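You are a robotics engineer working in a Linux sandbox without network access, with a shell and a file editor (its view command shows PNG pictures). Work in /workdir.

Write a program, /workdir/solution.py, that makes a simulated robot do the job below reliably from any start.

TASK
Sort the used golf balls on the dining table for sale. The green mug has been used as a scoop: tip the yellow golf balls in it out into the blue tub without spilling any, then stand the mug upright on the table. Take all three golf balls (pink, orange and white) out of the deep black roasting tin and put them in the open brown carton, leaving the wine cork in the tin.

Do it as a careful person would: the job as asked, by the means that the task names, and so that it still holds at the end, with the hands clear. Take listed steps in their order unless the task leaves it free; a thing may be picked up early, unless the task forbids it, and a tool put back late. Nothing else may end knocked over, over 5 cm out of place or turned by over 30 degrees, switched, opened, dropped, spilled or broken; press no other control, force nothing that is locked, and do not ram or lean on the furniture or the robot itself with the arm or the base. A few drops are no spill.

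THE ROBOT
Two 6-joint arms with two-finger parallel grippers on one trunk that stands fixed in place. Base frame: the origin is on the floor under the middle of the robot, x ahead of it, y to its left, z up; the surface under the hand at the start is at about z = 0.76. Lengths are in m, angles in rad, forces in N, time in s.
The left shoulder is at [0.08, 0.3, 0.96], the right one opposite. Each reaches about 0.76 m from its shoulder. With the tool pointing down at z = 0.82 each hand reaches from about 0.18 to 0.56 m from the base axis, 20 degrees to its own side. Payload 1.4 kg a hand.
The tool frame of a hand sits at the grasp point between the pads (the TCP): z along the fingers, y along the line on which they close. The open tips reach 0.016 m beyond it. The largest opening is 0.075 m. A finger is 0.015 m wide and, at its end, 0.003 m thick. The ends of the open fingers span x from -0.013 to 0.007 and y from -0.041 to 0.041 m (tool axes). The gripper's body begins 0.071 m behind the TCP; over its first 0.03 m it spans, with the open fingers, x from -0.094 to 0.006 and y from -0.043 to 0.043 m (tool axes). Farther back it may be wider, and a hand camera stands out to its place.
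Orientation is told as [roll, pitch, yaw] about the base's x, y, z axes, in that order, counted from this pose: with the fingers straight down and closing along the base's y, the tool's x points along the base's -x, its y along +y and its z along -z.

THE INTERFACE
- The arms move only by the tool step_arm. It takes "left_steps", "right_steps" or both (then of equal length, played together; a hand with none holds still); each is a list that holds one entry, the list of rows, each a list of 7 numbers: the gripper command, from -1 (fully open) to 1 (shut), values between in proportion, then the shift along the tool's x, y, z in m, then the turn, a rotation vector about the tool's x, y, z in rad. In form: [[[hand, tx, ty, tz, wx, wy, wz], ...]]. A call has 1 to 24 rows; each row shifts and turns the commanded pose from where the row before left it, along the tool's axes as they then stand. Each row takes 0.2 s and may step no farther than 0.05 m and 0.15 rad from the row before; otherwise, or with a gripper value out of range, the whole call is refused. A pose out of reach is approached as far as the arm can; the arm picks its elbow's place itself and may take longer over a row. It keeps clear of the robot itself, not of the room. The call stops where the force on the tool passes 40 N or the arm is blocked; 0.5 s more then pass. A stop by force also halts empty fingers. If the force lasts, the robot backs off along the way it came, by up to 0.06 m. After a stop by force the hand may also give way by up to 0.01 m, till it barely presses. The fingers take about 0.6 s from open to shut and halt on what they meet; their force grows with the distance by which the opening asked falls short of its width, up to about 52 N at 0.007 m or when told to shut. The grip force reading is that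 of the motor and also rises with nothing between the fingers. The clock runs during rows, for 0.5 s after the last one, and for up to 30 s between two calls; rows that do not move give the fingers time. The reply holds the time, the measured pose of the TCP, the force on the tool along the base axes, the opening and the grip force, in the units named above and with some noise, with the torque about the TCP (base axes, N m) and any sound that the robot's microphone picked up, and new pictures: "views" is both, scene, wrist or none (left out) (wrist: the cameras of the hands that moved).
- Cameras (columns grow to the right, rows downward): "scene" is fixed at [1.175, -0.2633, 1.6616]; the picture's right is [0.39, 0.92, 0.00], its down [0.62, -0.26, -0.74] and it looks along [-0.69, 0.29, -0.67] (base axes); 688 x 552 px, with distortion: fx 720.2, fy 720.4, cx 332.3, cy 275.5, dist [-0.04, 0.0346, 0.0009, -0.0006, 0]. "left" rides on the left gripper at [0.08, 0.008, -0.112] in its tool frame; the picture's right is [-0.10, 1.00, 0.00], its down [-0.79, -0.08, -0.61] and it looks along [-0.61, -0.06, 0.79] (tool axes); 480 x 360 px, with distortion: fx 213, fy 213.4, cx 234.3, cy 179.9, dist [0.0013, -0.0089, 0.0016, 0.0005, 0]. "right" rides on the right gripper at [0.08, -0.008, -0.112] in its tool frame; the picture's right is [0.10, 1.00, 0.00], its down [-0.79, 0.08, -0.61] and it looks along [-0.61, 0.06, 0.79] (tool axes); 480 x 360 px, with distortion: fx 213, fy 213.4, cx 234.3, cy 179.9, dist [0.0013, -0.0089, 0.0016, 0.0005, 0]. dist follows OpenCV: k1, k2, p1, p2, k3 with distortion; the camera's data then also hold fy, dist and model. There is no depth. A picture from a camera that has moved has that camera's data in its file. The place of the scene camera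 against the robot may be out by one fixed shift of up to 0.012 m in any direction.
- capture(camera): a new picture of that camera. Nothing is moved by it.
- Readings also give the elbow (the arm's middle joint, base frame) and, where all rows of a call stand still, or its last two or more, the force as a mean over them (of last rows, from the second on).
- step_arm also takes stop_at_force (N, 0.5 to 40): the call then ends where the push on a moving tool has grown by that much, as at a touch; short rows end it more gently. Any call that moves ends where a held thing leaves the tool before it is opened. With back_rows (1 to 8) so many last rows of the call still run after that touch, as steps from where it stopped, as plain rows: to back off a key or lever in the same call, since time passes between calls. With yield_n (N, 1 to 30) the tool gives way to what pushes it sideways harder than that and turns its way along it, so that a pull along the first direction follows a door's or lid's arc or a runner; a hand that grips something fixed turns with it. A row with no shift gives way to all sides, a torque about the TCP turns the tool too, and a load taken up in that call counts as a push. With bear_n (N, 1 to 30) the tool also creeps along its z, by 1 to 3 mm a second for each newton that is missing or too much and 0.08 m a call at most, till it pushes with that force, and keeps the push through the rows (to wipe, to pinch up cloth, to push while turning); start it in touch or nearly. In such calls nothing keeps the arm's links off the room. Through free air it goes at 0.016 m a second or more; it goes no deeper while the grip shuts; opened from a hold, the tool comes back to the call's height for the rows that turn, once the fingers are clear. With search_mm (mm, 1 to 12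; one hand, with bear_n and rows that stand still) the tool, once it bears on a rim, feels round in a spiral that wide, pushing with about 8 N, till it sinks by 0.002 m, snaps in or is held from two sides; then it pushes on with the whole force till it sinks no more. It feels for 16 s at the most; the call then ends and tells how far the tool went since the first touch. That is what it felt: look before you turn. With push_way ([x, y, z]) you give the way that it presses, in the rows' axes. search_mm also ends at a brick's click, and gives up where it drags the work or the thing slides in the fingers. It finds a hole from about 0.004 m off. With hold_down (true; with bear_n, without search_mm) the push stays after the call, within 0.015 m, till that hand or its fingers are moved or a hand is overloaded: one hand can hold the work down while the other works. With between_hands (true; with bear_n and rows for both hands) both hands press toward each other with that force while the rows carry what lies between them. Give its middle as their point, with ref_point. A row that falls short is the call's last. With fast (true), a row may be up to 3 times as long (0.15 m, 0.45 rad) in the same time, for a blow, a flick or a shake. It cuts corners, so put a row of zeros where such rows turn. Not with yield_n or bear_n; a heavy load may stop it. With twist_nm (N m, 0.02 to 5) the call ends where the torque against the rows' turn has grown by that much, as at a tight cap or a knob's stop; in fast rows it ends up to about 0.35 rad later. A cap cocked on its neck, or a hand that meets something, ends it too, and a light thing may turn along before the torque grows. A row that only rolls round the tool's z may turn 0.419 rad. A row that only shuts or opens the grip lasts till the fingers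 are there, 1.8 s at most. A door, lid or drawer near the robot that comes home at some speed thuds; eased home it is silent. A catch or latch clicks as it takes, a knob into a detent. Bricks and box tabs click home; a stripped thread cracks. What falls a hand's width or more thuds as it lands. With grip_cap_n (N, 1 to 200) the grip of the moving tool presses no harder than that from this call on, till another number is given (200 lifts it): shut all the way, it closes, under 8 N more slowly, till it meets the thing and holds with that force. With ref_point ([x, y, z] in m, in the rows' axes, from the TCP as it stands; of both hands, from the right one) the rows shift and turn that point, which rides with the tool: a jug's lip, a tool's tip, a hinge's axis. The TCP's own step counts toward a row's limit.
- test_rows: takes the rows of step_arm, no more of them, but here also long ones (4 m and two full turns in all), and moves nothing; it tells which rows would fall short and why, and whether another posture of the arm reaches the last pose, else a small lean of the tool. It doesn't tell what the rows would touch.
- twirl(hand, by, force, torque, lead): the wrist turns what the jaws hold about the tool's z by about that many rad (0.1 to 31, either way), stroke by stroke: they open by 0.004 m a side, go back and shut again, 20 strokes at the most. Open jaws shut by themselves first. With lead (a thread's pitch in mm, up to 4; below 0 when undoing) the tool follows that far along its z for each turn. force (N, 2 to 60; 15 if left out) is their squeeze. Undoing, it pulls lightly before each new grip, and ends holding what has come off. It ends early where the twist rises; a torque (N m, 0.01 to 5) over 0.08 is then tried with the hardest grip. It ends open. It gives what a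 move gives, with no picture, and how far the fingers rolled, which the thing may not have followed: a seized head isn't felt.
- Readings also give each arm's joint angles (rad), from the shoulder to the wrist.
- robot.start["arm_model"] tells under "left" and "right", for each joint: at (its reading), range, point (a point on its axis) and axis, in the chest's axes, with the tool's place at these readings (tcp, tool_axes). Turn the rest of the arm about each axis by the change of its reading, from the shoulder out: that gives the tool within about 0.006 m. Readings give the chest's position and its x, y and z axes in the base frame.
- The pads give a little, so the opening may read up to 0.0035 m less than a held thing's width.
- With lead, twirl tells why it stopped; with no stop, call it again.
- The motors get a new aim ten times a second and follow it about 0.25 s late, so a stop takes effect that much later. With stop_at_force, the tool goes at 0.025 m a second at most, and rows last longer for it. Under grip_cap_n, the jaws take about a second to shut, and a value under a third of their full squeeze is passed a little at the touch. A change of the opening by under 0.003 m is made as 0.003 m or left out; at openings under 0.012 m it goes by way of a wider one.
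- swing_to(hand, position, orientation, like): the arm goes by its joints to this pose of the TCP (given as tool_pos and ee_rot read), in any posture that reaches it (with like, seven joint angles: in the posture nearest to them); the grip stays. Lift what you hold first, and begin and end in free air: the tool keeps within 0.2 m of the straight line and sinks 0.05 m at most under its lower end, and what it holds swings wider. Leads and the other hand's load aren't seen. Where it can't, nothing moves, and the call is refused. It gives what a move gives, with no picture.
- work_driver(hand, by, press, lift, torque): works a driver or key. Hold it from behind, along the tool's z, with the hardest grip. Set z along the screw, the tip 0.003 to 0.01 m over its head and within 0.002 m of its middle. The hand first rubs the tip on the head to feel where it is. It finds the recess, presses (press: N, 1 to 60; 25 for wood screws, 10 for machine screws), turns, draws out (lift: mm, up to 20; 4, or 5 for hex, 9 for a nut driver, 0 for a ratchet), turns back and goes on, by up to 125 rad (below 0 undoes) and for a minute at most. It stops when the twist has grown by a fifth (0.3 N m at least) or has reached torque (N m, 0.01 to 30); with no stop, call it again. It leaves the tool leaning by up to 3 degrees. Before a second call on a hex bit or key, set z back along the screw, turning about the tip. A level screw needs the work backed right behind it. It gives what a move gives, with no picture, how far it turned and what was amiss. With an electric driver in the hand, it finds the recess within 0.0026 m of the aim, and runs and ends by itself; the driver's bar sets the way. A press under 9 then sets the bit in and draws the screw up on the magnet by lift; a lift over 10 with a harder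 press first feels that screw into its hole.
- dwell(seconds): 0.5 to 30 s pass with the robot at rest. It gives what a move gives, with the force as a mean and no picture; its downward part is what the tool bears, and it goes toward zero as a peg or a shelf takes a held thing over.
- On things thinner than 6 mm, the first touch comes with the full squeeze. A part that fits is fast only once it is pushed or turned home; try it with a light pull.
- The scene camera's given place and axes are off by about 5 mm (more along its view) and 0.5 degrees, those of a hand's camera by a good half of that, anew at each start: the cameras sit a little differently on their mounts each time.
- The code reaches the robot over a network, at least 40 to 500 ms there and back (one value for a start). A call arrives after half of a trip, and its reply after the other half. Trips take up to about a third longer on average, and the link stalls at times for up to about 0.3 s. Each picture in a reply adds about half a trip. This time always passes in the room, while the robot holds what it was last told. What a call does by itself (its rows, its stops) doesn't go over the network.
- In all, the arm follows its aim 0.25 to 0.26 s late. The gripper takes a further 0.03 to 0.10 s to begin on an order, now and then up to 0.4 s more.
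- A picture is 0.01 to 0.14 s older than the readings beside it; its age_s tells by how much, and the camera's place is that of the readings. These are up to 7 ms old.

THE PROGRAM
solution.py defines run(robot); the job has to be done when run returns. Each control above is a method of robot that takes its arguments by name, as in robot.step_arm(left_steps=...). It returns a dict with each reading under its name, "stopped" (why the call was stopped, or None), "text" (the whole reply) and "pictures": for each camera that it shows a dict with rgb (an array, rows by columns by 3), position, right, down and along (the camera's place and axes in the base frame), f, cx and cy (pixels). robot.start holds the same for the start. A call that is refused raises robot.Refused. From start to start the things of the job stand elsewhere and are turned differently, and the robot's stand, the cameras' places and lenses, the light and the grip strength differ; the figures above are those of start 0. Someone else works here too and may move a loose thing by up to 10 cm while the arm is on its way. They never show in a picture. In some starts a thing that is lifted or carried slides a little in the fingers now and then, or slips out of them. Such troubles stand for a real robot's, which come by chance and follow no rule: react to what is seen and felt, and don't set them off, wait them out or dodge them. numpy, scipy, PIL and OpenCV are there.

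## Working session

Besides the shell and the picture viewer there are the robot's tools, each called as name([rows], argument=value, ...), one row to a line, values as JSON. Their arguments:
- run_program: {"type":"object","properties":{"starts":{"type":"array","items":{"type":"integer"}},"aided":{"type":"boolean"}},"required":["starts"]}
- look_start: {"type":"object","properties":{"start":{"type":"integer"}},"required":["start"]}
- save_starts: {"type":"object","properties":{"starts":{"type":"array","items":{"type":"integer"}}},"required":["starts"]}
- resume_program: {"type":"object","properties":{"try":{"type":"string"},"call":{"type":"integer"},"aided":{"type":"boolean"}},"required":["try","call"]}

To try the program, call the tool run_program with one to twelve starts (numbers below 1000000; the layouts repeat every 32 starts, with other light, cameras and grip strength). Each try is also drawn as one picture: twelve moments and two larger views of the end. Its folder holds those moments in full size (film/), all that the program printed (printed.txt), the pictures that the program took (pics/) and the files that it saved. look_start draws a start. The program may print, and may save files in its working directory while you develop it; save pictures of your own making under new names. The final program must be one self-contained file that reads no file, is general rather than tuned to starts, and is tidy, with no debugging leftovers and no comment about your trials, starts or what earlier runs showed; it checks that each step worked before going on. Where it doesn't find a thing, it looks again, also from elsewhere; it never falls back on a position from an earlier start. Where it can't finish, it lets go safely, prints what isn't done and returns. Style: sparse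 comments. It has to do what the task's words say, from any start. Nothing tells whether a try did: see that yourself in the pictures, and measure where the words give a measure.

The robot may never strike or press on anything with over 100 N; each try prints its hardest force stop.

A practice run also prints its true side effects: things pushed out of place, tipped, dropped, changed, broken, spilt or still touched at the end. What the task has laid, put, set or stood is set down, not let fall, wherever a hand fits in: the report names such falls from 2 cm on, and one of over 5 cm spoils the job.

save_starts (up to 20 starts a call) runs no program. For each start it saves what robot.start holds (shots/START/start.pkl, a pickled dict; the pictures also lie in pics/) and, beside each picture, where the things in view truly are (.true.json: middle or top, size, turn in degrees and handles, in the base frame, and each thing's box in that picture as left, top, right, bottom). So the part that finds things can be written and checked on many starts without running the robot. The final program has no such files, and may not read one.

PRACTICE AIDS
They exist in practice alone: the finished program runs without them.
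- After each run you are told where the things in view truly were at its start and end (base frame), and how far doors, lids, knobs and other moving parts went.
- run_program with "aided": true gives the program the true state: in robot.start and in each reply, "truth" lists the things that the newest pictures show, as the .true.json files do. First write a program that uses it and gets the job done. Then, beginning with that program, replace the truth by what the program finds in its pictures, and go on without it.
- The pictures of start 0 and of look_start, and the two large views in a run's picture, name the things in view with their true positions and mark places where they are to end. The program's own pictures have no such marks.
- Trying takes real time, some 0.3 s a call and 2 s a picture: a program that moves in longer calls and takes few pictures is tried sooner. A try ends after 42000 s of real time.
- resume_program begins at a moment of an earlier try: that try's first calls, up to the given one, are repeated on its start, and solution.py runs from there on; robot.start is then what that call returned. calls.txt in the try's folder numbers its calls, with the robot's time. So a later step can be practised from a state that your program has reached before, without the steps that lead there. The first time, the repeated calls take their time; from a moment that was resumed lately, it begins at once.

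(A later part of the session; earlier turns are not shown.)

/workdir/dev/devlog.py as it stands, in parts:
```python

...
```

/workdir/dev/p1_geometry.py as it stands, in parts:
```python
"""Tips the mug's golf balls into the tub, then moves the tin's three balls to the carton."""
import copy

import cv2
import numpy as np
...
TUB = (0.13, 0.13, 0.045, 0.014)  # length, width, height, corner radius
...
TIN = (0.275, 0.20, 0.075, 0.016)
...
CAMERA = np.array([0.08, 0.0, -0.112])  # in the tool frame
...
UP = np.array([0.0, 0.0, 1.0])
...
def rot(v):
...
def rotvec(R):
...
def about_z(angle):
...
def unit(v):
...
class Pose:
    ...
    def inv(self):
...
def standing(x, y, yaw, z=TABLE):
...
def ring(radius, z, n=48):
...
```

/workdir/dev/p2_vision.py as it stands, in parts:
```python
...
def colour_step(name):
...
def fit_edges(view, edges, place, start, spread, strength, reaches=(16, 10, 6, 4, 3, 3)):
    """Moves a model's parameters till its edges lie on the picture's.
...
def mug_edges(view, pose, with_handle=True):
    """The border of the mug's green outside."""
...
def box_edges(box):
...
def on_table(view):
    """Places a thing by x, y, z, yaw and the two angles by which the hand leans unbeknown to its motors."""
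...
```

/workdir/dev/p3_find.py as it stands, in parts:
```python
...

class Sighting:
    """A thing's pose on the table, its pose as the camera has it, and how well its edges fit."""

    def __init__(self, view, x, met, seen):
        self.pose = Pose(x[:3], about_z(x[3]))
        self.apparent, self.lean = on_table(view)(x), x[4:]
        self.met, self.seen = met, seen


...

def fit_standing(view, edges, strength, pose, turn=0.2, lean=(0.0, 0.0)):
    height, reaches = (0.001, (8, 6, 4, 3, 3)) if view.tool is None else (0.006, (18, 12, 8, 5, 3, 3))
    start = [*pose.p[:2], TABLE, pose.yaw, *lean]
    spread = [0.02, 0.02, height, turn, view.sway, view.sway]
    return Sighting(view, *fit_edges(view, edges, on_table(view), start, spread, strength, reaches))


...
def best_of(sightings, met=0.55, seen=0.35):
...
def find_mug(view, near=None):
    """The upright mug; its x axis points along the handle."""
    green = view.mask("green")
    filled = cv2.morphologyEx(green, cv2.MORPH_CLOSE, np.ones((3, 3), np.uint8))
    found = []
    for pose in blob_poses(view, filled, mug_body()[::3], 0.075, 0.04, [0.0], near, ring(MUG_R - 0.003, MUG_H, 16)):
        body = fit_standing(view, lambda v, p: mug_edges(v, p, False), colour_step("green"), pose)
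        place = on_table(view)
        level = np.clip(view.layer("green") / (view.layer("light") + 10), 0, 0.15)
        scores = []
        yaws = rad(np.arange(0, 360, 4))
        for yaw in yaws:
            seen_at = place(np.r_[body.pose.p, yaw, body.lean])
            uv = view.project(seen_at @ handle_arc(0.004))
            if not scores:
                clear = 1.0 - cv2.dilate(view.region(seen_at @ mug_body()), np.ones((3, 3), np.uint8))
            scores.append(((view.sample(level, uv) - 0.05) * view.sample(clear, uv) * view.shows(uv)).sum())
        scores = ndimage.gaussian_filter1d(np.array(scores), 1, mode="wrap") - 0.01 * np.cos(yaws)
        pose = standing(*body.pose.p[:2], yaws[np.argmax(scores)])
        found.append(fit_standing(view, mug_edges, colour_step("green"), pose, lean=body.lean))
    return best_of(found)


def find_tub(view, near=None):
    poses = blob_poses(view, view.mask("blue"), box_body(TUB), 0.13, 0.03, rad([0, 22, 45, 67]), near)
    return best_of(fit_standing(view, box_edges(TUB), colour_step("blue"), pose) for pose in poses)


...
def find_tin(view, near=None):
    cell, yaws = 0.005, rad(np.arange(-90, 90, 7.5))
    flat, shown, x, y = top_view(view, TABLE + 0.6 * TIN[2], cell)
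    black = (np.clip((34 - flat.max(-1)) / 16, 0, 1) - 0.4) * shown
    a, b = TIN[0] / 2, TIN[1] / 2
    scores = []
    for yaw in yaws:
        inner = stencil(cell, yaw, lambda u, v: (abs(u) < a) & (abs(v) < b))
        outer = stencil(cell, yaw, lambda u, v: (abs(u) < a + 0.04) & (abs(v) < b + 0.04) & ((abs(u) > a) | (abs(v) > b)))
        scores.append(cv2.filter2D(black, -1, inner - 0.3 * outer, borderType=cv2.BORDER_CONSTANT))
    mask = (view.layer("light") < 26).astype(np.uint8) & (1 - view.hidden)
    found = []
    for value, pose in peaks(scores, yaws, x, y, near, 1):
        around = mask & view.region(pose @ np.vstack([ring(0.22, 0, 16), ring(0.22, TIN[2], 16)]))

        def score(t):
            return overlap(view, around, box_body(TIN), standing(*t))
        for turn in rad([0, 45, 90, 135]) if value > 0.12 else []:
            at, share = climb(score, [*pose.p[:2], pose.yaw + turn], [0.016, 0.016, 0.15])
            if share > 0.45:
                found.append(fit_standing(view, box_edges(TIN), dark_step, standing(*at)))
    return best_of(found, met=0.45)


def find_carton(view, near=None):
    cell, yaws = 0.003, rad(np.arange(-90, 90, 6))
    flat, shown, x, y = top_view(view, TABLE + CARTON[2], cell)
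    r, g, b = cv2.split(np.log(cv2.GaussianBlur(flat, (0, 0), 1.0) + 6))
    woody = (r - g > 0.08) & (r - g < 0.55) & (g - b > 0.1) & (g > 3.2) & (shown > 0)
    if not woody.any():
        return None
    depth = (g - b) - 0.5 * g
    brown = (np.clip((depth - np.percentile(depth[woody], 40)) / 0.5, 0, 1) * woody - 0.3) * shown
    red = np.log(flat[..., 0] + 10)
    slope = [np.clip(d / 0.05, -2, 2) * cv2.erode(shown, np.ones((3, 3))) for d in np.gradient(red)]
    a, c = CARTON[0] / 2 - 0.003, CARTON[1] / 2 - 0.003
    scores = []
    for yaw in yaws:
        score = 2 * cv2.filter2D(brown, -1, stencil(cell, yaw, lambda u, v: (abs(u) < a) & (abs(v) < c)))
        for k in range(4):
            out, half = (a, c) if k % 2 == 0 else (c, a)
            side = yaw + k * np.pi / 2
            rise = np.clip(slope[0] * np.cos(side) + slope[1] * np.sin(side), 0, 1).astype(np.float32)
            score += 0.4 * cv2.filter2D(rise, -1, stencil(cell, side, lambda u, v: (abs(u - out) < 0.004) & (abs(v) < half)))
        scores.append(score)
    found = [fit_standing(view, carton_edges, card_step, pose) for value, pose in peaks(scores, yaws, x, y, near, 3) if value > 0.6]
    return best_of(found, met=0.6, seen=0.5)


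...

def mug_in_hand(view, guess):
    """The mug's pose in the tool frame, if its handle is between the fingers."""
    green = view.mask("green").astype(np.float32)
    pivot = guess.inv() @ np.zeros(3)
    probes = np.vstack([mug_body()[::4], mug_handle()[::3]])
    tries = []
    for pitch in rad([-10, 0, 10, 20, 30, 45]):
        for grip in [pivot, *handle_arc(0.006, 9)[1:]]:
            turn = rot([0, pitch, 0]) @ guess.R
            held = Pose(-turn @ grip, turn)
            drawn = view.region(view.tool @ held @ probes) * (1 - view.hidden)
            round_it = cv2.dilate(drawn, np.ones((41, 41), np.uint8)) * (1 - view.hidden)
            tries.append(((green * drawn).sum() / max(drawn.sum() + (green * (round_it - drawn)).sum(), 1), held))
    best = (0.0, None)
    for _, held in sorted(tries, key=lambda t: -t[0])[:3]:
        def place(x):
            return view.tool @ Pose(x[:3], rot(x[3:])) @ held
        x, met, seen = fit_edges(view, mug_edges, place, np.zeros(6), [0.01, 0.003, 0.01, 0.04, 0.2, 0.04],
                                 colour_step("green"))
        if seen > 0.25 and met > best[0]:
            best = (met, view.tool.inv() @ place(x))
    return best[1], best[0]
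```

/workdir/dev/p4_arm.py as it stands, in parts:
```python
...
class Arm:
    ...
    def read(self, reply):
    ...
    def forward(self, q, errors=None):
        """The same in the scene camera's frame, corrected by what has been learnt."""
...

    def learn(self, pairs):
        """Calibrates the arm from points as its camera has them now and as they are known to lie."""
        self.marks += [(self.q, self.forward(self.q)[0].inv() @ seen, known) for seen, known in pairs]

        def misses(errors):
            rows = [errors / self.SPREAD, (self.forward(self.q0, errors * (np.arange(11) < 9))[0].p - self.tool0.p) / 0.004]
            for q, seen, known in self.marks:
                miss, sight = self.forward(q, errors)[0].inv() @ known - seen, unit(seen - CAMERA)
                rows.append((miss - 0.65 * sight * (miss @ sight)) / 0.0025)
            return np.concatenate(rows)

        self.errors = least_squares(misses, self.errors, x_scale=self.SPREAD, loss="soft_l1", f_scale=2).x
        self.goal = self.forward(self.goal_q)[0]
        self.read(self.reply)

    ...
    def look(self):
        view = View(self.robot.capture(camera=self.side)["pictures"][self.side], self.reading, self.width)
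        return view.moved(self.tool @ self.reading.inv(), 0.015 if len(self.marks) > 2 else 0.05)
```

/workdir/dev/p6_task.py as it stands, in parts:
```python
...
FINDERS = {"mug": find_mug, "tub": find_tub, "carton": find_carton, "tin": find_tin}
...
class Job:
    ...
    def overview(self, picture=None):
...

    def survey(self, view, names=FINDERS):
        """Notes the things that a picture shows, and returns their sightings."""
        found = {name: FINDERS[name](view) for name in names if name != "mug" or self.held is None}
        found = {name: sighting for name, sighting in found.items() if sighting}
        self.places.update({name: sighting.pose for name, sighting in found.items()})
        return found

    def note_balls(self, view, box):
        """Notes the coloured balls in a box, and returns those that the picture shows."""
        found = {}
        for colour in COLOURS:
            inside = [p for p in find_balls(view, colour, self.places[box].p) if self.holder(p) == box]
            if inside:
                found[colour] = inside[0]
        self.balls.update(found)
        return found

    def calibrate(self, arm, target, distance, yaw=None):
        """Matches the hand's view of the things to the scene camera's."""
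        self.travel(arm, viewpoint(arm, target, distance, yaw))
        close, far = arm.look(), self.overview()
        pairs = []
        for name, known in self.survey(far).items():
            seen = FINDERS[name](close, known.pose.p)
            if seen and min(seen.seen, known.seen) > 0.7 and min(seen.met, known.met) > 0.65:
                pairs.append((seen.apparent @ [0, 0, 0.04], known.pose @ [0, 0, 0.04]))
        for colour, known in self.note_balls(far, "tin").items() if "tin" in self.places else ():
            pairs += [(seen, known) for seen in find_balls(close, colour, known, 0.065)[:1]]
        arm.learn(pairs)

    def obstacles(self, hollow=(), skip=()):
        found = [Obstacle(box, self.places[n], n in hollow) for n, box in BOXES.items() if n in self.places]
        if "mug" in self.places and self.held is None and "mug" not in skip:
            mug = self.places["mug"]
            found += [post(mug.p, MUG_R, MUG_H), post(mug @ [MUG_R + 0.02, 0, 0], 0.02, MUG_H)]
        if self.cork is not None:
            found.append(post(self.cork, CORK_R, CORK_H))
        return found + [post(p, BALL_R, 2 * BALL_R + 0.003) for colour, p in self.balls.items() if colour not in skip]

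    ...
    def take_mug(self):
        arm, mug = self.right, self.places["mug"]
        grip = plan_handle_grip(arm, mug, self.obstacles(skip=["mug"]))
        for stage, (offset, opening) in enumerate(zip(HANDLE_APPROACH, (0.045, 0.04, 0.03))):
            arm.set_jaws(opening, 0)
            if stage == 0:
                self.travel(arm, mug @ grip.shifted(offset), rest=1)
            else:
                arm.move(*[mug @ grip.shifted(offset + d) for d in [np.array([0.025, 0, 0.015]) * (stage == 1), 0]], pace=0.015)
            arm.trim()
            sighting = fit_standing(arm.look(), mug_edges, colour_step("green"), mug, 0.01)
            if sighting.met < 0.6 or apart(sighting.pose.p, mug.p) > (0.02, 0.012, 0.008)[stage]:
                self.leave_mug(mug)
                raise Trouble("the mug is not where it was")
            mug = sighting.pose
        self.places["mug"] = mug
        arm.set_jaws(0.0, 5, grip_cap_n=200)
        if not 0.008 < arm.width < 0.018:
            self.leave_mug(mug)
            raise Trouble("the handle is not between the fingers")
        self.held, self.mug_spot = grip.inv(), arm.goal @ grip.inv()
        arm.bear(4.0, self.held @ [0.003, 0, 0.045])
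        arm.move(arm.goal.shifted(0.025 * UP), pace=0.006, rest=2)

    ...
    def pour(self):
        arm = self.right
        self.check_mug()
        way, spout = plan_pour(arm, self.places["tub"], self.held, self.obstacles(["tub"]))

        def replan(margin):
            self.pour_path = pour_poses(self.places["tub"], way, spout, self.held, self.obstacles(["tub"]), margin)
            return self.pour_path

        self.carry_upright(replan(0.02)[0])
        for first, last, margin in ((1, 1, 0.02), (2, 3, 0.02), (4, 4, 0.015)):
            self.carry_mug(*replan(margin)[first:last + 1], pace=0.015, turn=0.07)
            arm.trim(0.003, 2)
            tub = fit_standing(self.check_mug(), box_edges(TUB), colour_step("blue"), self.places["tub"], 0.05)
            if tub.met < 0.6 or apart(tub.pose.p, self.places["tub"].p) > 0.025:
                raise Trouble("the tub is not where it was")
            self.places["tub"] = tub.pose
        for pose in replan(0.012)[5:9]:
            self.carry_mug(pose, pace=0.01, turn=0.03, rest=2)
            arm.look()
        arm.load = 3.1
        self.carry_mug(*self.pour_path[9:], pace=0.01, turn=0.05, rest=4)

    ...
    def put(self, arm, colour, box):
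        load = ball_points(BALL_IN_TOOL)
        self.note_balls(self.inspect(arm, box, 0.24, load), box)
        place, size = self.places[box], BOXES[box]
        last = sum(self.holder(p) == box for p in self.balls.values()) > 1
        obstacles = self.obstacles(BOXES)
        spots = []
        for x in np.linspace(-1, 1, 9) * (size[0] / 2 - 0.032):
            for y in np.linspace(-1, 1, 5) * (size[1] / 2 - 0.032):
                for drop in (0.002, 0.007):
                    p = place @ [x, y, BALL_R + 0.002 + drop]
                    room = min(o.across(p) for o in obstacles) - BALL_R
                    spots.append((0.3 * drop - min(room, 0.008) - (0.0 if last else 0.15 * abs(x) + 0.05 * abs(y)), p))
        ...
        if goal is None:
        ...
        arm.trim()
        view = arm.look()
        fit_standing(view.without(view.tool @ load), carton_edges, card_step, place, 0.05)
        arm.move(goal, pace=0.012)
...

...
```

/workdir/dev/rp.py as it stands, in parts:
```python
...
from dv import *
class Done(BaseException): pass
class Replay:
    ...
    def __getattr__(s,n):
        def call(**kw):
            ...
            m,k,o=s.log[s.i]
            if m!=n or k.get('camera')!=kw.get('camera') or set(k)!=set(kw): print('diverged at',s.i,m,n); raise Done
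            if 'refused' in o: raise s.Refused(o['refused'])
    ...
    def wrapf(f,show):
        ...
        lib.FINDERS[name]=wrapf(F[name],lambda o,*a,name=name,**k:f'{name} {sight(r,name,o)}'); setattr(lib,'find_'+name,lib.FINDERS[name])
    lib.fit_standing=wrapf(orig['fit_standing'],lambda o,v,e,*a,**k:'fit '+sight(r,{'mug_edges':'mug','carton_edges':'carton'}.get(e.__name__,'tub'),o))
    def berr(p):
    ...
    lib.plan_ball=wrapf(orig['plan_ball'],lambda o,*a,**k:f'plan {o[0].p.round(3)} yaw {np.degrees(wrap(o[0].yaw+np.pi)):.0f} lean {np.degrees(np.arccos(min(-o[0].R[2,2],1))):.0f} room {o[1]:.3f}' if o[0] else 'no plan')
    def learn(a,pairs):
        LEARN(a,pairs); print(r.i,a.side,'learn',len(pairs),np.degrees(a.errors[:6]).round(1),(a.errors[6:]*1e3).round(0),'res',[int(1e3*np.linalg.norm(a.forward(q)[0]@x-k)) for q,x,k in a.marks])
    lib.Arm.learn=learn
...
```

```bash
cd /workdir/dev; python3 rp.py 008_start7 008_start15 008_start10 | grep -v '^0 '; cd ..; python3 dev/mont.py 4 480 $(ls runs/008_start7/pics/*right.png | tail -n +2) $(ls runs/008_start15/pics/*right.png | tail -n +2) 
```

```text
## 008_start7
4 mug err [-7. -5. -0.] -1.6 met 0.85 seen 1.00 lean [-0. -0.]
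4 tub err [-5. -5. -0.] 0.4 met 0.91 seen 1.00 lean [0. 0.]
4 carton err [-6. -5. -0.] -0.5 met 0.97 seen 0.78 lean [0. 0.]
4 tin err [-3. -5. -1.] -1.1 met 0.97 seen 1.00 lean [0. 0.]
4 mug err [-5.  2. -8.] -3.4 met 0.85 seen 1.00 lean [-3.4  3.9]
4 tub err [18. 52.  2.] -3.6 met 0.86 seen 0.73 lean [2.5 4.3]
4 carton err [ 22.  30. -10.] -3.9 met 0.89 seen 1.00 lean [ 0.4 -0.2]
4 tin err [37. 70. -0.] -4.0 met 0.77 seen 0.71 lean [2.4 2.1]
4 orange [array([-4., -5., -1.])]
4 white [array([-4., -5., -1.]), array([104., -25.,  -1.])]
4 pink [array([-5., -5., -1.])]
4 orange []
4 white []
4 pink []
4 right learn 4 [ 0.1  1.4 -2.3  3.4 -0.2 -2.1] [ -1.  -0.  -1.  -5. -25.] res [7, 26, 14, 47]
7 mug err [-7. -5. -0.] -1.4 met 0.85 seen 1.00 lean [-0. -0.]
7 tub err [-5. -5. -0.] 0.3 met 0.91 seen 0.83 lean [0. 0.]
7 carton NONE
7 tin at [0.501 0.239 0.76 ] met 0.94 seen 0.75 lean [0. 0.]
7 mug NONE
7 tub err [-9. 11.  3.] -1.4 met 0.87 seen 1.00 lean [1.3 1.3]
7 tin at [0.461 0.288 0.766] met 0.46 seen 0.66 lean [-0.5  0.2]
7 orange [array([-4., -4., -1.])]
7 white [array([-5., -5., -1.]), array([104., -23.,  -1.])]
7 pink [array([-4., -5., -1.])]
7 orange [array([-7., 63., -9.])] in tool [-15.2 293.6 191.7]
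7 white [array([ 6., 54., -5.])] in tool [-68.4 238.3 223.8]
7 pink [array([ 6., 30.,  5.])] in tool [-109.8  176.1  239.9]
7 right learn 4 [-1.9  2.8 -2.4  3.4 -3.9 -5.4] [ -2.   2.  -7.   6. -39.] res [17, 22, 13, 36, 10, 42, 38, 16]
9 mug err [  5. -41.  -5.] 0.5 met 0.91 seen 1.00 lean [-4.3 -0.6]
12 fit err [  2. -32.   5.] 0.5 met 0.97 seen 0.98 lean [-0.9  0. ]
16 fit err [  2. -36.   2.] 0.5 met 0.93 seen 0.61 lean [-0.5  0.5]
18 fit err [  9. -37.  -1.] 0.5 met 0.81 seen 0.57 lean [-1.   0.3]
22 in hand met 0.96 d [-6.1  1.2  5. ] [-0.7 -2.1  1.1]
27 in hand met 0.98 d [ 1.9 -0.4  1.5] [ 0.1  2.7 -0. ]
27 fit err [ -3. -41.  10.] 3.2 met 1.00 seen 0.82 lean [-2.1 -0.1]
Trouble the tub is not where it was
## 008_start15
4 mug err [-16.   2.  -0.] -0.3 met 0.88 seen 1.00 lean [ 0. -0.]
4 tub err [-16.   0.  -0.] -0.3 met 1.00 seen 1.00 lean [0. 0.]
4 carton err [-16.  -1.  -0.] -0.2 met 0.95 seen 1.00 lean [0. 0.]
4 tin err [-16.   1.  -1.] -0.3 met 1.00 seen 0.95 lean [0. 0.]
4 mug err [15.  4. -2.] 1.4 met 0.92 seen 1.00 lean [ 1.9 -1. ]
4 tub err [30.  1.  4.] 2.1 met 0.70 seen 0.87 lean [ 0.1 -1.4]
4 carton err [-12.  -7.  -4.] 2.2 met 0.88 seen 0.85 lean [-0.6 -1.2]
4 tin err [2. 8. 9.] 3.5 met 0.79 seen 0.81 lean [ 2.2 -1.1]
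4 orange [array([-18.,  -0.,  -1.]), array([ 84., -84.,  -1.])]
4 white [array([-18.,   1.,  -1.]), array([ 90., -24.,  -1.])]
4 pink [array([-18.,   0.,  -1.])]
4 orange [array([-11., -10.,   2.])] in tool [-78.8 217.1 272. ]
4 white [array([-13.,  -8.,   4.])] in tool [-139.3  190.1  286.3]
4 pink []
4 right learn 6 [-0.7  1.1 -1.6  2.  -1.5  1.1] [-1. -0. -0. -6.  5.] res [9, 25, 17, 5, 6, 7]
7 mug err [-16.   2.  -0.] -0.4 met 0.91 seen 1.00 lean [ 0. -0.]
7 tub err [-16.   1.  -0.] -0.3 met 1.00 seen 0.91 lean [0. 0.]
7 carton err [-17.  -0.  -0.] 0.4 met 1.00 seen 0.58 lean [0. 0.]
7 tin at [0.535 0.117 0.759] met 0.98 seen 0.68 lean [0. 0.]
7 mug err [-6.  3. -2.] 4.4 met 0.96 seen 0.45 lean [ 1.6 -2.1]
7 tub err [ 9.  0. -3.] -0.0 met 0.62 seen 1.00 lean [ 0.5 -0.6]
7 carton NONE
7 tin at [0.54  0.118 0.76 ] met 0.66 seen 0.53 lean [0.4 0. ]
7 orange []
7 white [array([-18.,   1.,  -1.]), array([ 91., -24.,  -1.])]
7 pink [array([-18.,  -0.,  -1.])]
7 white [array([-15.,  -5.,  -1.])] in tool [-23.2 263.3 190.1]
7 pink [array([-16.,  -4.,  -2.])] in tool [-81.4 239.6 219.1]
7 right learn 2 [ 0.2  0.3 -0.3  1.  -0.7  2.1] [-0. -2. -1. -8.  4.] res [6, 23, 19, 4, 6, 8, 3, 1]
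9 mug err [-14.   5.  -5.] -0.8 met 0.89 seen 1.00 lean [ 0.4 -0.1]
11 fit err [-9.  5. -5.] -0.8 met 0.93 seen 1.00 lean [-0.1 -0.7]
13 fit err [-13.   5.  -5.] -0.8 met 0.86 seen 0.60 lean [-0.1  0.4]
15 fit err [-4.  3. -7.] -0.8 met 0.86 seen 0.59 lean [-0.  0.]
Trouble the mug is not where it was
## 008_start10
4 mug err [-8.  6. -0.] 0.2 met 0.93 seen 1.00 lean [ 0. -0.]
4 tub err [-7. 10.  0.] 0.2 met 0.98 seen 1.00 lean [-0. -0.]
4 carton err [-7.  7. -0.] 0.6 met 0.94 seen 1.00 lean [0. 0.]
4 tin err [-8. 13. -1.] 0.5 met 0.69 seen 1.00 lean [0. 0.]
4 mug err [16.  8. -4.] 2.0 met 0.95 seen 1.00 lean [0.9 0.2]
4 tub err [-4. 23.  0.] 3.6 met 0.81 seen 0.72 lean [0.1 0.7]
4 carton err [ 41.   7. -11.] 3.5 met 0.94 seen 1.00 lean [ 0.9 -7.5]
4 tin err [-42. 105.  -0.] -1.1 met 0.64 seen 0.82 lean [7.5 4.4]
4 orange [array([-9., 12., -0.])]
4 white [array([-8., 12., -0.]), array([105.,  -0.,  -1.])]
4 pink [array([-7., 12., -0.]), array([ 82., 100.,  -1.])]
4 orange [array([-18., -21.,  14.])] in tool [-105.9  295.9  269.7]
4 white [array([-24., -20.,  18.])] in tool [-165.1  272.9  281.6]
4 pink []
4 right learn 5 [-0.2  0.9 -1.5  2.1  0.5  3.3] [-1.  0. -0. -5. 15.] res [7, 13, 26, 26, 31]
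7 mug err [-8.  6. -0.] 0.2 met 0.93 seen 1.00 lean [-0. -0.]
7 tub err [-7. 10.  0.] 0.3 met 0.98 seen 1.00 lean [-0. -0.]
7 carton err [ 40. -14.   0.] -1.7 met 0.64 seen 0.97 lean [-0. -0.]
7 tin at [0.545 0.232 0.759] met 0.67 seen 0.93 lean [0. 0.]
7 mug NONE
7 tub err [-7. 33. -6.] -1.9 met 0.76 seen 1.00 lean [2.5 1.6]
7 carton NONE
7 tin NONE
7 orange [array([-9., 12., -0.])]
7 white [array([-8., 12., -0.]), array([105., -17.,  -1.])]
7 pink [array([-7., 12., -0.]), array([82., 99., -1.])]
7 orange [array([-3., 14.,  2.])] in tool [ 35.4 246.1 156.2]
7 white [array([-7.,  5.,  6.])] in tool [ -9.2 203.7 182.8]
7 pink [array([-6., 11.,  3.])] in tool [-59.4 172.1 222.9]
7 right learn 4 [-0.5  1.1 -1.   1.1 -0.   2.8] [-1.  1. -3. -7. 11.] res [9, 12, 26, 28, 33, 16, 3, 12, 5]
9 mug err [-8. 11. -4.] -0.5 met 0.95 seen 1.00 lean [1.6 0.1]
11 fit err [-7. 11. -2.] -0.5 met 0.93 seen 1.00 lean [ 0.2 -0.1]
15 fit err [-11.  10.  -2.] -0.5 met 0.82 seen 0.59 lean [-0.1  0.5]
17 fit err [-11.  10.  -2.] -0.4 met 0.77 seen 0.56 lean [-0.2  0.6]
21 in hand met 0.93 d [-3.6 -0.3  3.3] [ 0.  -4.6 -0.6]
Trouble the tub is out of reach
```

View /workdir/dev/m.png

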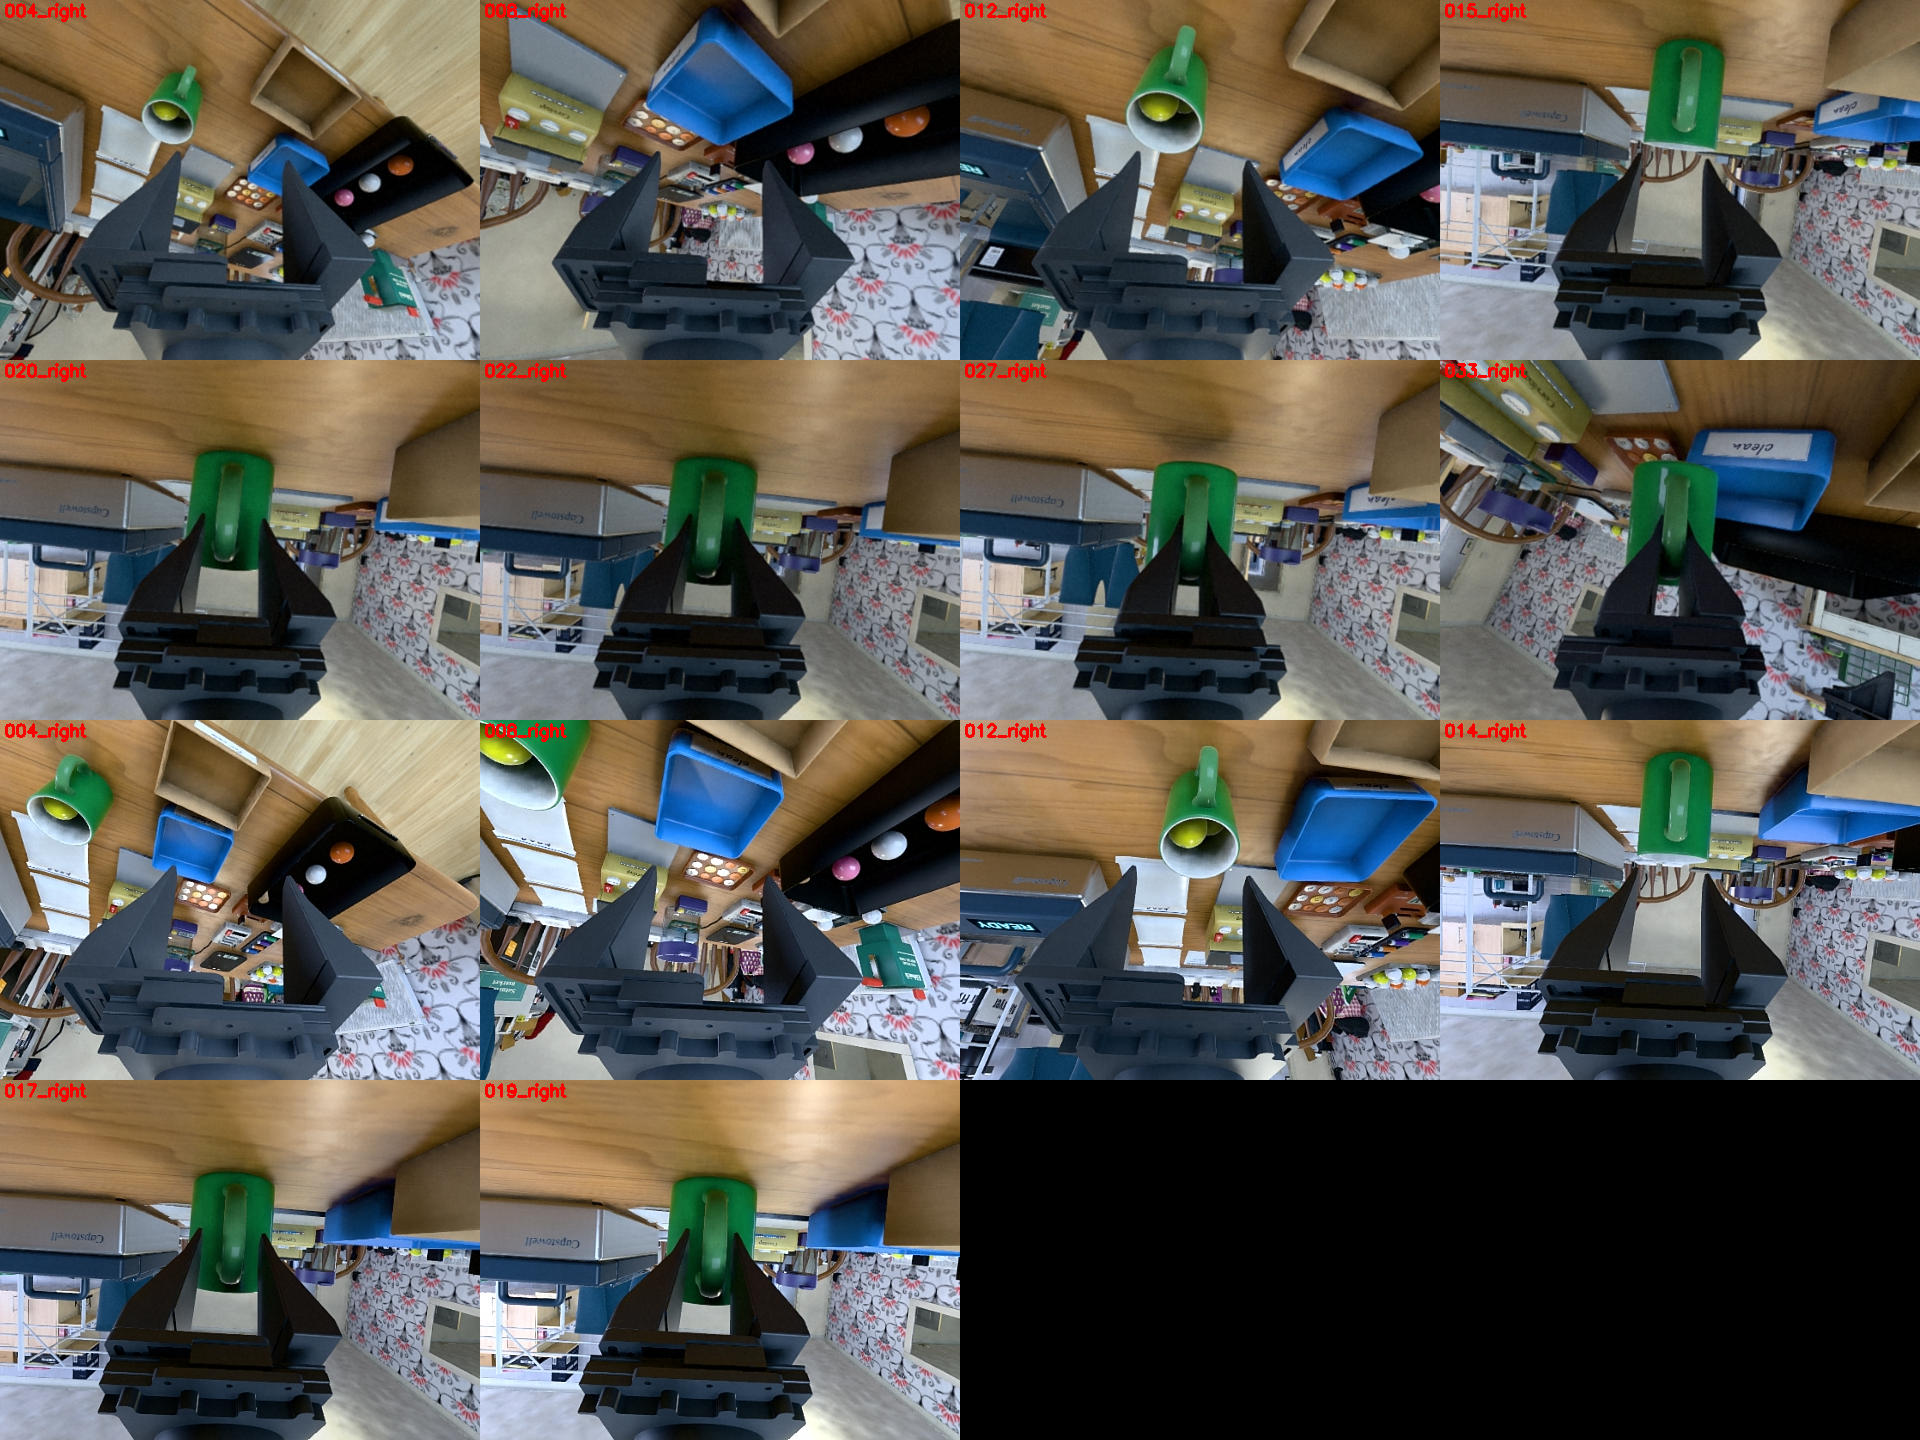

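```bash
cd /workdir/dev; python3 - <<'E'
s=open('p1_geometry.py').read()
s=s.replace("import copy\n","import copy\nimport itertools\n")
open('p1_geometry.py','w').write(s)
s=open('p3_find.py').read()
s=s.replace('''    """A thing's pose on the table, its pose as the camera has it, and how well its edges fit."""

    def __init__(self, view, x, met, seen):
        self.pose = Pose(x[:3], about_z(x[3]))
        self.apparent, self.lean = on_table(view)(x), x[4:]
''','''    """A thing's pose on the table, the shares of its edges that fit and that show, and the camera's unread lean."""

    def __init__(self, x, met, seen):
        self.pose, self.lean = Pose(x[:3], about_z(x[3])), x[4:]
''')
s=s.replace("def fit_standing(view, edges, strength, pose, turn=0.2, lean=(0.0, 0.0)):","def fit_standing(view, model, pose, turn=0.2, lean=(0.0, 0.0)):\n    edges, strength = MODELS[model]")
s=s.replace("Sighting(view, *fit_edges","Sighting(*fit_edges")
s=s.replace('fit_standing(view, lambda v, p: mug_edges(v, p, False), colour_step("green"), pose)','fit_standing(view, "mug body", pose)')
s=s.replace('fit_standing(view, mug_edges, colour_step("green"), pose,','fit_standing(view, "mug", pose,')
s=s.replace('fit_standing(view, box_edges(TUB), colour_step("blue"), pose)','fit_standing(view, "tub", pose)')
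s=s.replace('fit_standing(view, box_edges(TIN), dark_step, standing(*at))','fit_standing(view, "tin", standing(*at))')
s=s.replace('fit_standing(view, carton_edges, card_step, pose)','fit_standing(view, "carton", pose)')
s=s.replace('''class Sighting:''','''MODELS = {
    "mug": (mug_edges, colour_step("green")),
    "mug body": (lambda view, pose: mug_edges(view, pose, False), colour_step("green")),
    "tub": (box_edges(TUB), colour_step("blue")),
    "carton": (carton_edges, card_step),
    "tin": (box_edges(TIN), dark_step),
    "ball": (ball_edges, any_step),
}


class Sighting:''')
s=s.replace('''def mug_in_hand(''','''def locate(view, things):
    """The move of the camera that lays the edges of all these things on the picture's, and the share that fits."""
    things = [(model, pose) for model, pose in things if unit(pose.p - view.eye) @ view.axes[2] > 0.5]
    if len(things) < 3:
        return None, 0.0
    points, normals = zip(*[MODELS[model][0](view, pose) for model, pose in things])
    cuts = np.cumsum([len(p) for p in points])[:-1]
    points, normals = np.vstack(points), np.vstack(normals)

    def strength(view, lines):
        return np.vstack([MODELS[model][1](view, part) for (model, _), part in zip(things, np.split(lines, cuts))])

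    def place(x):
        return Pose(view.tool.p + x[:3] - rot(x[3:]) @ view.tool.p, rot(x[3:]))

    def fit(start, reaches):
        return fit_edges(view, lambda _, world: (world @ points, normals), place, start, [0.012] * 3 + [0.06] * 3, strength, reaches)

    turns = itertools.product((-0.07, 0.0, 0.07), repeat=3) if view.sway > 0.02 else [(0.0, 0.0, 0.0)]
    rough = sorted((fit([0, 0, 0, *turn], (20, 14, 9, 6)) for turn in turns), key=lambda f: -f[1])
    x, met, _ = max((fit(x, (9, 6, 4, 3, 3)) for x, _, _ in rough[:4]), key=lambda f: f[1])
    return place(x).inv(), met


def mug_in_hand(''')
open('p3_find.py','w').write(s)
s=open('p4_arm.py').read()
s=s.replace('''            for q, seen, known in self.marks:
                miss, sight = self.forward(q, errors)[0].inv() @ known - seen, unit(seen - CAMERA)
                rows.append((miss - 0.65 * sight * (miss @ sight)) / 0.0025)
            return np.concatenate(rows)
''','''            rows += [(self.forward(q, errors)[0] @ seen - known).ravel() / 0.003 for q, seen, known in self.marks]
            return np.concatenate(rows)
''')
s=s.replace('''    def learn(self, pairs):
        """Calibrates the arm from points as its camera has them now and as they are known to lie."""
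        self.marks += [(self.q, self.forward(self.q)[0].inv() @ seen, known) for seen, known in pairs]
''','''    def learn(self, correction, around):
        """Calibrates the arm from a correction of its present pose, measured on things round a point."""
        known = around + np.vstack([ring(0.15, 0.0, 3), 0.1 * UP])
        self.marks.append((self.q, (correction @ self.forward(self.q)[0]).inv() @ known, known))
''')
s=s.replace("0.015 if len(self.marks) > 2 else 0.05","0.015 if self.marks else 0.05")
open('p4_arm.py','w').write(s)
s=open('p6_task.py').read()
old=s[s.index('    def survey('):s.index('    def note_balls(')]
new='''    def survey(self, view, names=FINDERS):
        """Notes the places of the things that a picture shows, and returns their names."""
        found = []
        for name in names:
            if name == "mug" and self.held is not None:
                continue
            still = fit_standing(view, name, self.places[name]) if name in self.places else None
            sighting = still if still and still.met > 0.8 and still.seen > 0.5 else FINDERS[name](view)
            if still and (sighting is None or sighting.met < still.met + 0.15):
                sighting = best_of([still], 0.6, 0.5)
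            if sighting:
                self.places[name] = sighting.pose
                found.append(name)
        return found

'''
s=s.replace(old,new)
old=s[s.index('        close, far = arm.look()'):s.index('    def obstacles(')]
new='''        close, far = arm.look(), self.overview()
        self.survey(far)
        balls = self.note_balls(far, "tin").values() if "tin" in self.places else []
        correction, met = locate(close, [*self.places.items(), *[("ball", Pose(p, np.eye(3))) for p in balls]])
        if met > 0.5:
            arm.learn(correction, target)

'''
s=s.replace(old,new)
s=s.replace('fit_standing(arm.look(), mug_edges, colour_step("green"), mug, 0.01)','fit_standing(arm.look(), "mug", mug, 0.01)')
s=s.replace('(0.02, 0.012, 0.008)[stage]','0.02')
s=s.replace('box_edges(TUB), colour_step("blue"), self.places["tub"], 0.05)','"tub", self.places["tub"], 0.05)')
s=s.replace('carton_edges, card_step, place, 0.05)','box, place, 0.05)')
open('p6_task.py','w').write(s)
s=open('rp.py').read()
s=s.replace("{'mug_edges':'mug','carton_edges':'carton'}.get(e.__name__,'tub')","e.split()[0]").replace("lambda o,v,e,*a,**k:'fit '+","lambda o,v,e,*a,**k:'fit '+e+' '+")
s=s.replace("""    def learn(a,pairs):
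        LEARN(a,pairs); print(r.i,a.side,'learn',len(pairs),""","""    lib.locate=wrapf(orig['locate'],lambda o,v,t:f'locate met {o[1]:.2f} '+(f'{((o[0]@v.tool.p-v.tool.p)*1e3).round()} {np.degrees(rotvec(o[0].R)).round(1)}' if o[0] else ''))
    def learn(a,*pairs):
        LEARN(a,*pairs); print(r.i,a.side,'learn',""").replace("int(1e3*np.linalg.norm(a.forward(q)[0]@x-k))","int(1e3*np.linalg.norm(a.forward(q)[0]@x-k,axis=1).max())")
s=s.replace("if m!=n or k.get('camera')!=kw.get('camera') or set(k)!=set(kw): print('diverged at',s.i,m,n); raise Done",
"""if LOOSE:
                if n!='capture': s.i-=1; j=s.i+1; 
                if n!='capture':
                    while j<len(s.log) and s.log[j][0]!='capture': j+=1
                    s.i=j-1
                    while s.log[j-1][0]=='capture': j-=1
                    return s.log[j-1][2]
                while s.i<len(s.log) and s.log[s.i][0]!='capture': s.i+=1
                if s.i>=len(s.log): raise Done
                m,k,o=s.log[s.i]
            if m!=n or k.get('camera')!=kw.get('camera') or set(k)!=set(kw): print('diverged at',s.i,m,n); raise Done""")
s=s.replace("class Done(","import os; LOOSE=os.environ.get('LOOSE')\nclass Done(")
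open('rp.py','w').write(s)
E
./build.sh devlog.py; time LOOSE=1 python3 rp.py 008_start7 008_start15 008_start10 | grep -v -E '^0 |orange|white|pink'
```

```text
## 008_start7
4 fit mug err [-7. -5. -0.] -1.6 met 0.85 seen 1.00 lean [-0. -0.]
4 fit tub err [-5. -5. -0.] 0.4 met 0.91 seen 1.00 lean [0. 0.]
4 fit carton err [-6. -5. -0.] -0.5 met 0.97 seen 0.78 lean [0. 0.]
4 fit tin err [-3. -5. -1.] -1.1 met 0.97 seen 1.00 lean [0. 0.]
4 locate met 0.73 [ -6. -12.   2.] [-4.1  2.8  2.8]
4 right learn [ 1.2  2.1 -2.8  3.9  2.1 -2.1] [ -2.  -0.  -1.  -5. -13.] res [2]
7 fit mug err [-7. -5. -0.] -1.4 met 0.85 seen 1.00 lean [-0. -0.]
7 fit tub err [-4. -5. -0.] 0.3 met 0.93 seen 0.83 lean [0. 0.]
7 fit carton err [-5. -5. -0.] 0.2 met 1.00 seen 0.63 lean [0. 0.]
7 fit tin at [0.501 0.239 0.76 ] met 0.93 seen 0.72 lean [0. 0.]
7 locate met 0.65 [ 6. -8. -4.] [-1.1 -0.5  0.1]
7 right learn [-0.7  2.8 -3.3  3.9  0.9 -4. ] [  0.   3.  -3.  -5. -10.] res [4, 4]
9 fit mug err [ -4. -15.  -6.] -0.8 met 0.91 seen 1.00 lean [-0.5  0.6]
12 fit mug err [ -1. -11.   7.] -0.8 met 0.97 seen 0.98 lean [-0.2  0.4]
16 fit mug err [ -2. -12.   4.] -0.8 met 0.91 seen 0.60 lean [-0.1  0.6]
18 fit mug err [  4. -13.   1.] -0.8 met 0.81 seen 0.57 lean [-0.1  0.6]
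22 in hand met 0.96 d [-6.1  1.2  5. ] [-0.7 -2.1  1.1]
27 in hand met 0.98 d [ 1.9 -0.4  1.5] [ 0.1  2.7 -0. ]
27 fit tub err [-6. -9.  7.] 0.4 met 1.00 seen 0.82 lean [0.3 0.7]
## 008_start15
4 fit mug err [-16.   2.  -0.] -0.3 met 0.88 seen 1.00 lean [ 0. -0.]
4 fit tub err [-16.   1.  -0.] -0.3 met 1.00 seen 1.00 lean [0. 0.]
4 fit carton err [-16.  -1.  -0.] -0.2 met 0.95 seen 1.00 lean [0. 0.]
4 fit tin err [-16.   1.  -1.] -0.3 met 1.00 seen 0.95 lean [0. 0.]
4 locate met 0.78 [-15.   0.  -2.] [ 1.5  0.7 -1.6]
4 right learn [-0.6  0.4 -0.3  0.2 -1.3  1.3] [  0.  -0.  -0. -14.   0.] res [1]
7 fit mug err [-16.   2.  -0.] -0.4 met 0.91 seen 1.00 lean [ 0. -0.]
7 fit tub err [-16.   1.  -0.] -0.3 met 1.00 seen 0.92 lean [0. 0.]
7 fit carton err [-16.   0.  -0.] 0.2 met 1.00 seen 0.58 lean [0. 0.]
7 fit tin at [0.536 0.117 0.759] met 0.98 seen 0.70 lean [0. 0.]
7 locate met 0.65 [-1.  5.  1.] [-0.   0.1  0.1]
7 right learn [ 0.2  0.   0.1  0.3 -0.6  2. ] [  0.  -2.   0. -12.   2.] res [2, 1]
9 fit mug err [-16.   2.  -6.] -0.8 met 0.89 seen 1.00 lean [0.4 0.3]
11 fit mug err [-12.   2.  -5.] -0.8 met 0.94 seen 1.00 lean [ 0.  -0.4]
13 fit mug err [-16.   2.  -4.] -0.8 met 0.84 seen 0.60 lean [-0.   0.4]
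15 fit mug err [-7.  1. -6.] -0.8 met 0.86 seen 0.59 lean [0.1 0.1]
## 008_start10
4 fit mug err [-8.  6. -0.] 0.3 met 0.93 seen 1.00 lean [-0. -0.]
4 fit tub err [-7. 10.  0.] 0.2 met 0.98 seen 1.00 lean [-0. -0.]
4 fit carton err [-7.  7. -0.] 0.6 met 0.94 seen 1.00 lean [0. 0.]
4 fit tin err [-8. 13. -1.] 0.5 met 0.69 seen 1.00 lean [0. 0.]
4 tin err [-8. 13. -1.] 0.5 met 0.69 seen 1.00 lean [0. 0.]
4 locate met 0.71 [-6.  4.  4.] [ 1.2  2.  -2.5]
4 right learn [-0.9  0.2 -0.9  1.4 -1.4  1.9] [-1.  0. -0. -7.  5.] res [1]
7 fit mug err [-8.  6. -0.] 0.2 met 0.93 seen 1.00 lean [-0. -0.]
7 fit tub err [-7. 10.  0.] 0.3 met 0.98 seen 1.00 lean [-0. -0.]
7 fit carton err [-7.  7. -0.] 0.4 met 1.00 seen 0.62 lean [0. 0.]
7 fit tin at [0.545 0.232 0.759] met 0.67 seen 0.99 lean [0. 0.]
7 tin at [0.545 0.232 0.759] met 0.67 seen 0.99 lean [0. 0.]
7 locate met 0.60 [ 2.  6. -0.] [-1.4  0.9  0. ]
7 right learn [-0.5  0.8 -1.9  2.5 -0.8  2. ] [-1. -0. -1. -4.  8.] res [2, 2]
9 fit mug err [-5.  8.  0.] 0.5 met 0.95 seen 1.00 lean [ 1.1 -0.2]
11 fit mug err [-1.  9.  0.] 0.6 met 0.91 seen 1.00 lean [ 0.4 -0.2]
15 fit mug err [-4.  8. -1.] 0.6 met 0.82 seen 0.58 lean [-0.   0.5]
17 fit mug err [-4.  8. -1.] 0.6 met 0.77 seen 0.56 lean [-0.   0.6]
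21 in hand met 0.93 d [-3.6 -0.3  3.3] [ 0.  -4.6 -0.6]
Trouble the tub is out of reach
real	0m12.366s
user	0m12.149s
sys	0m0.253s
```

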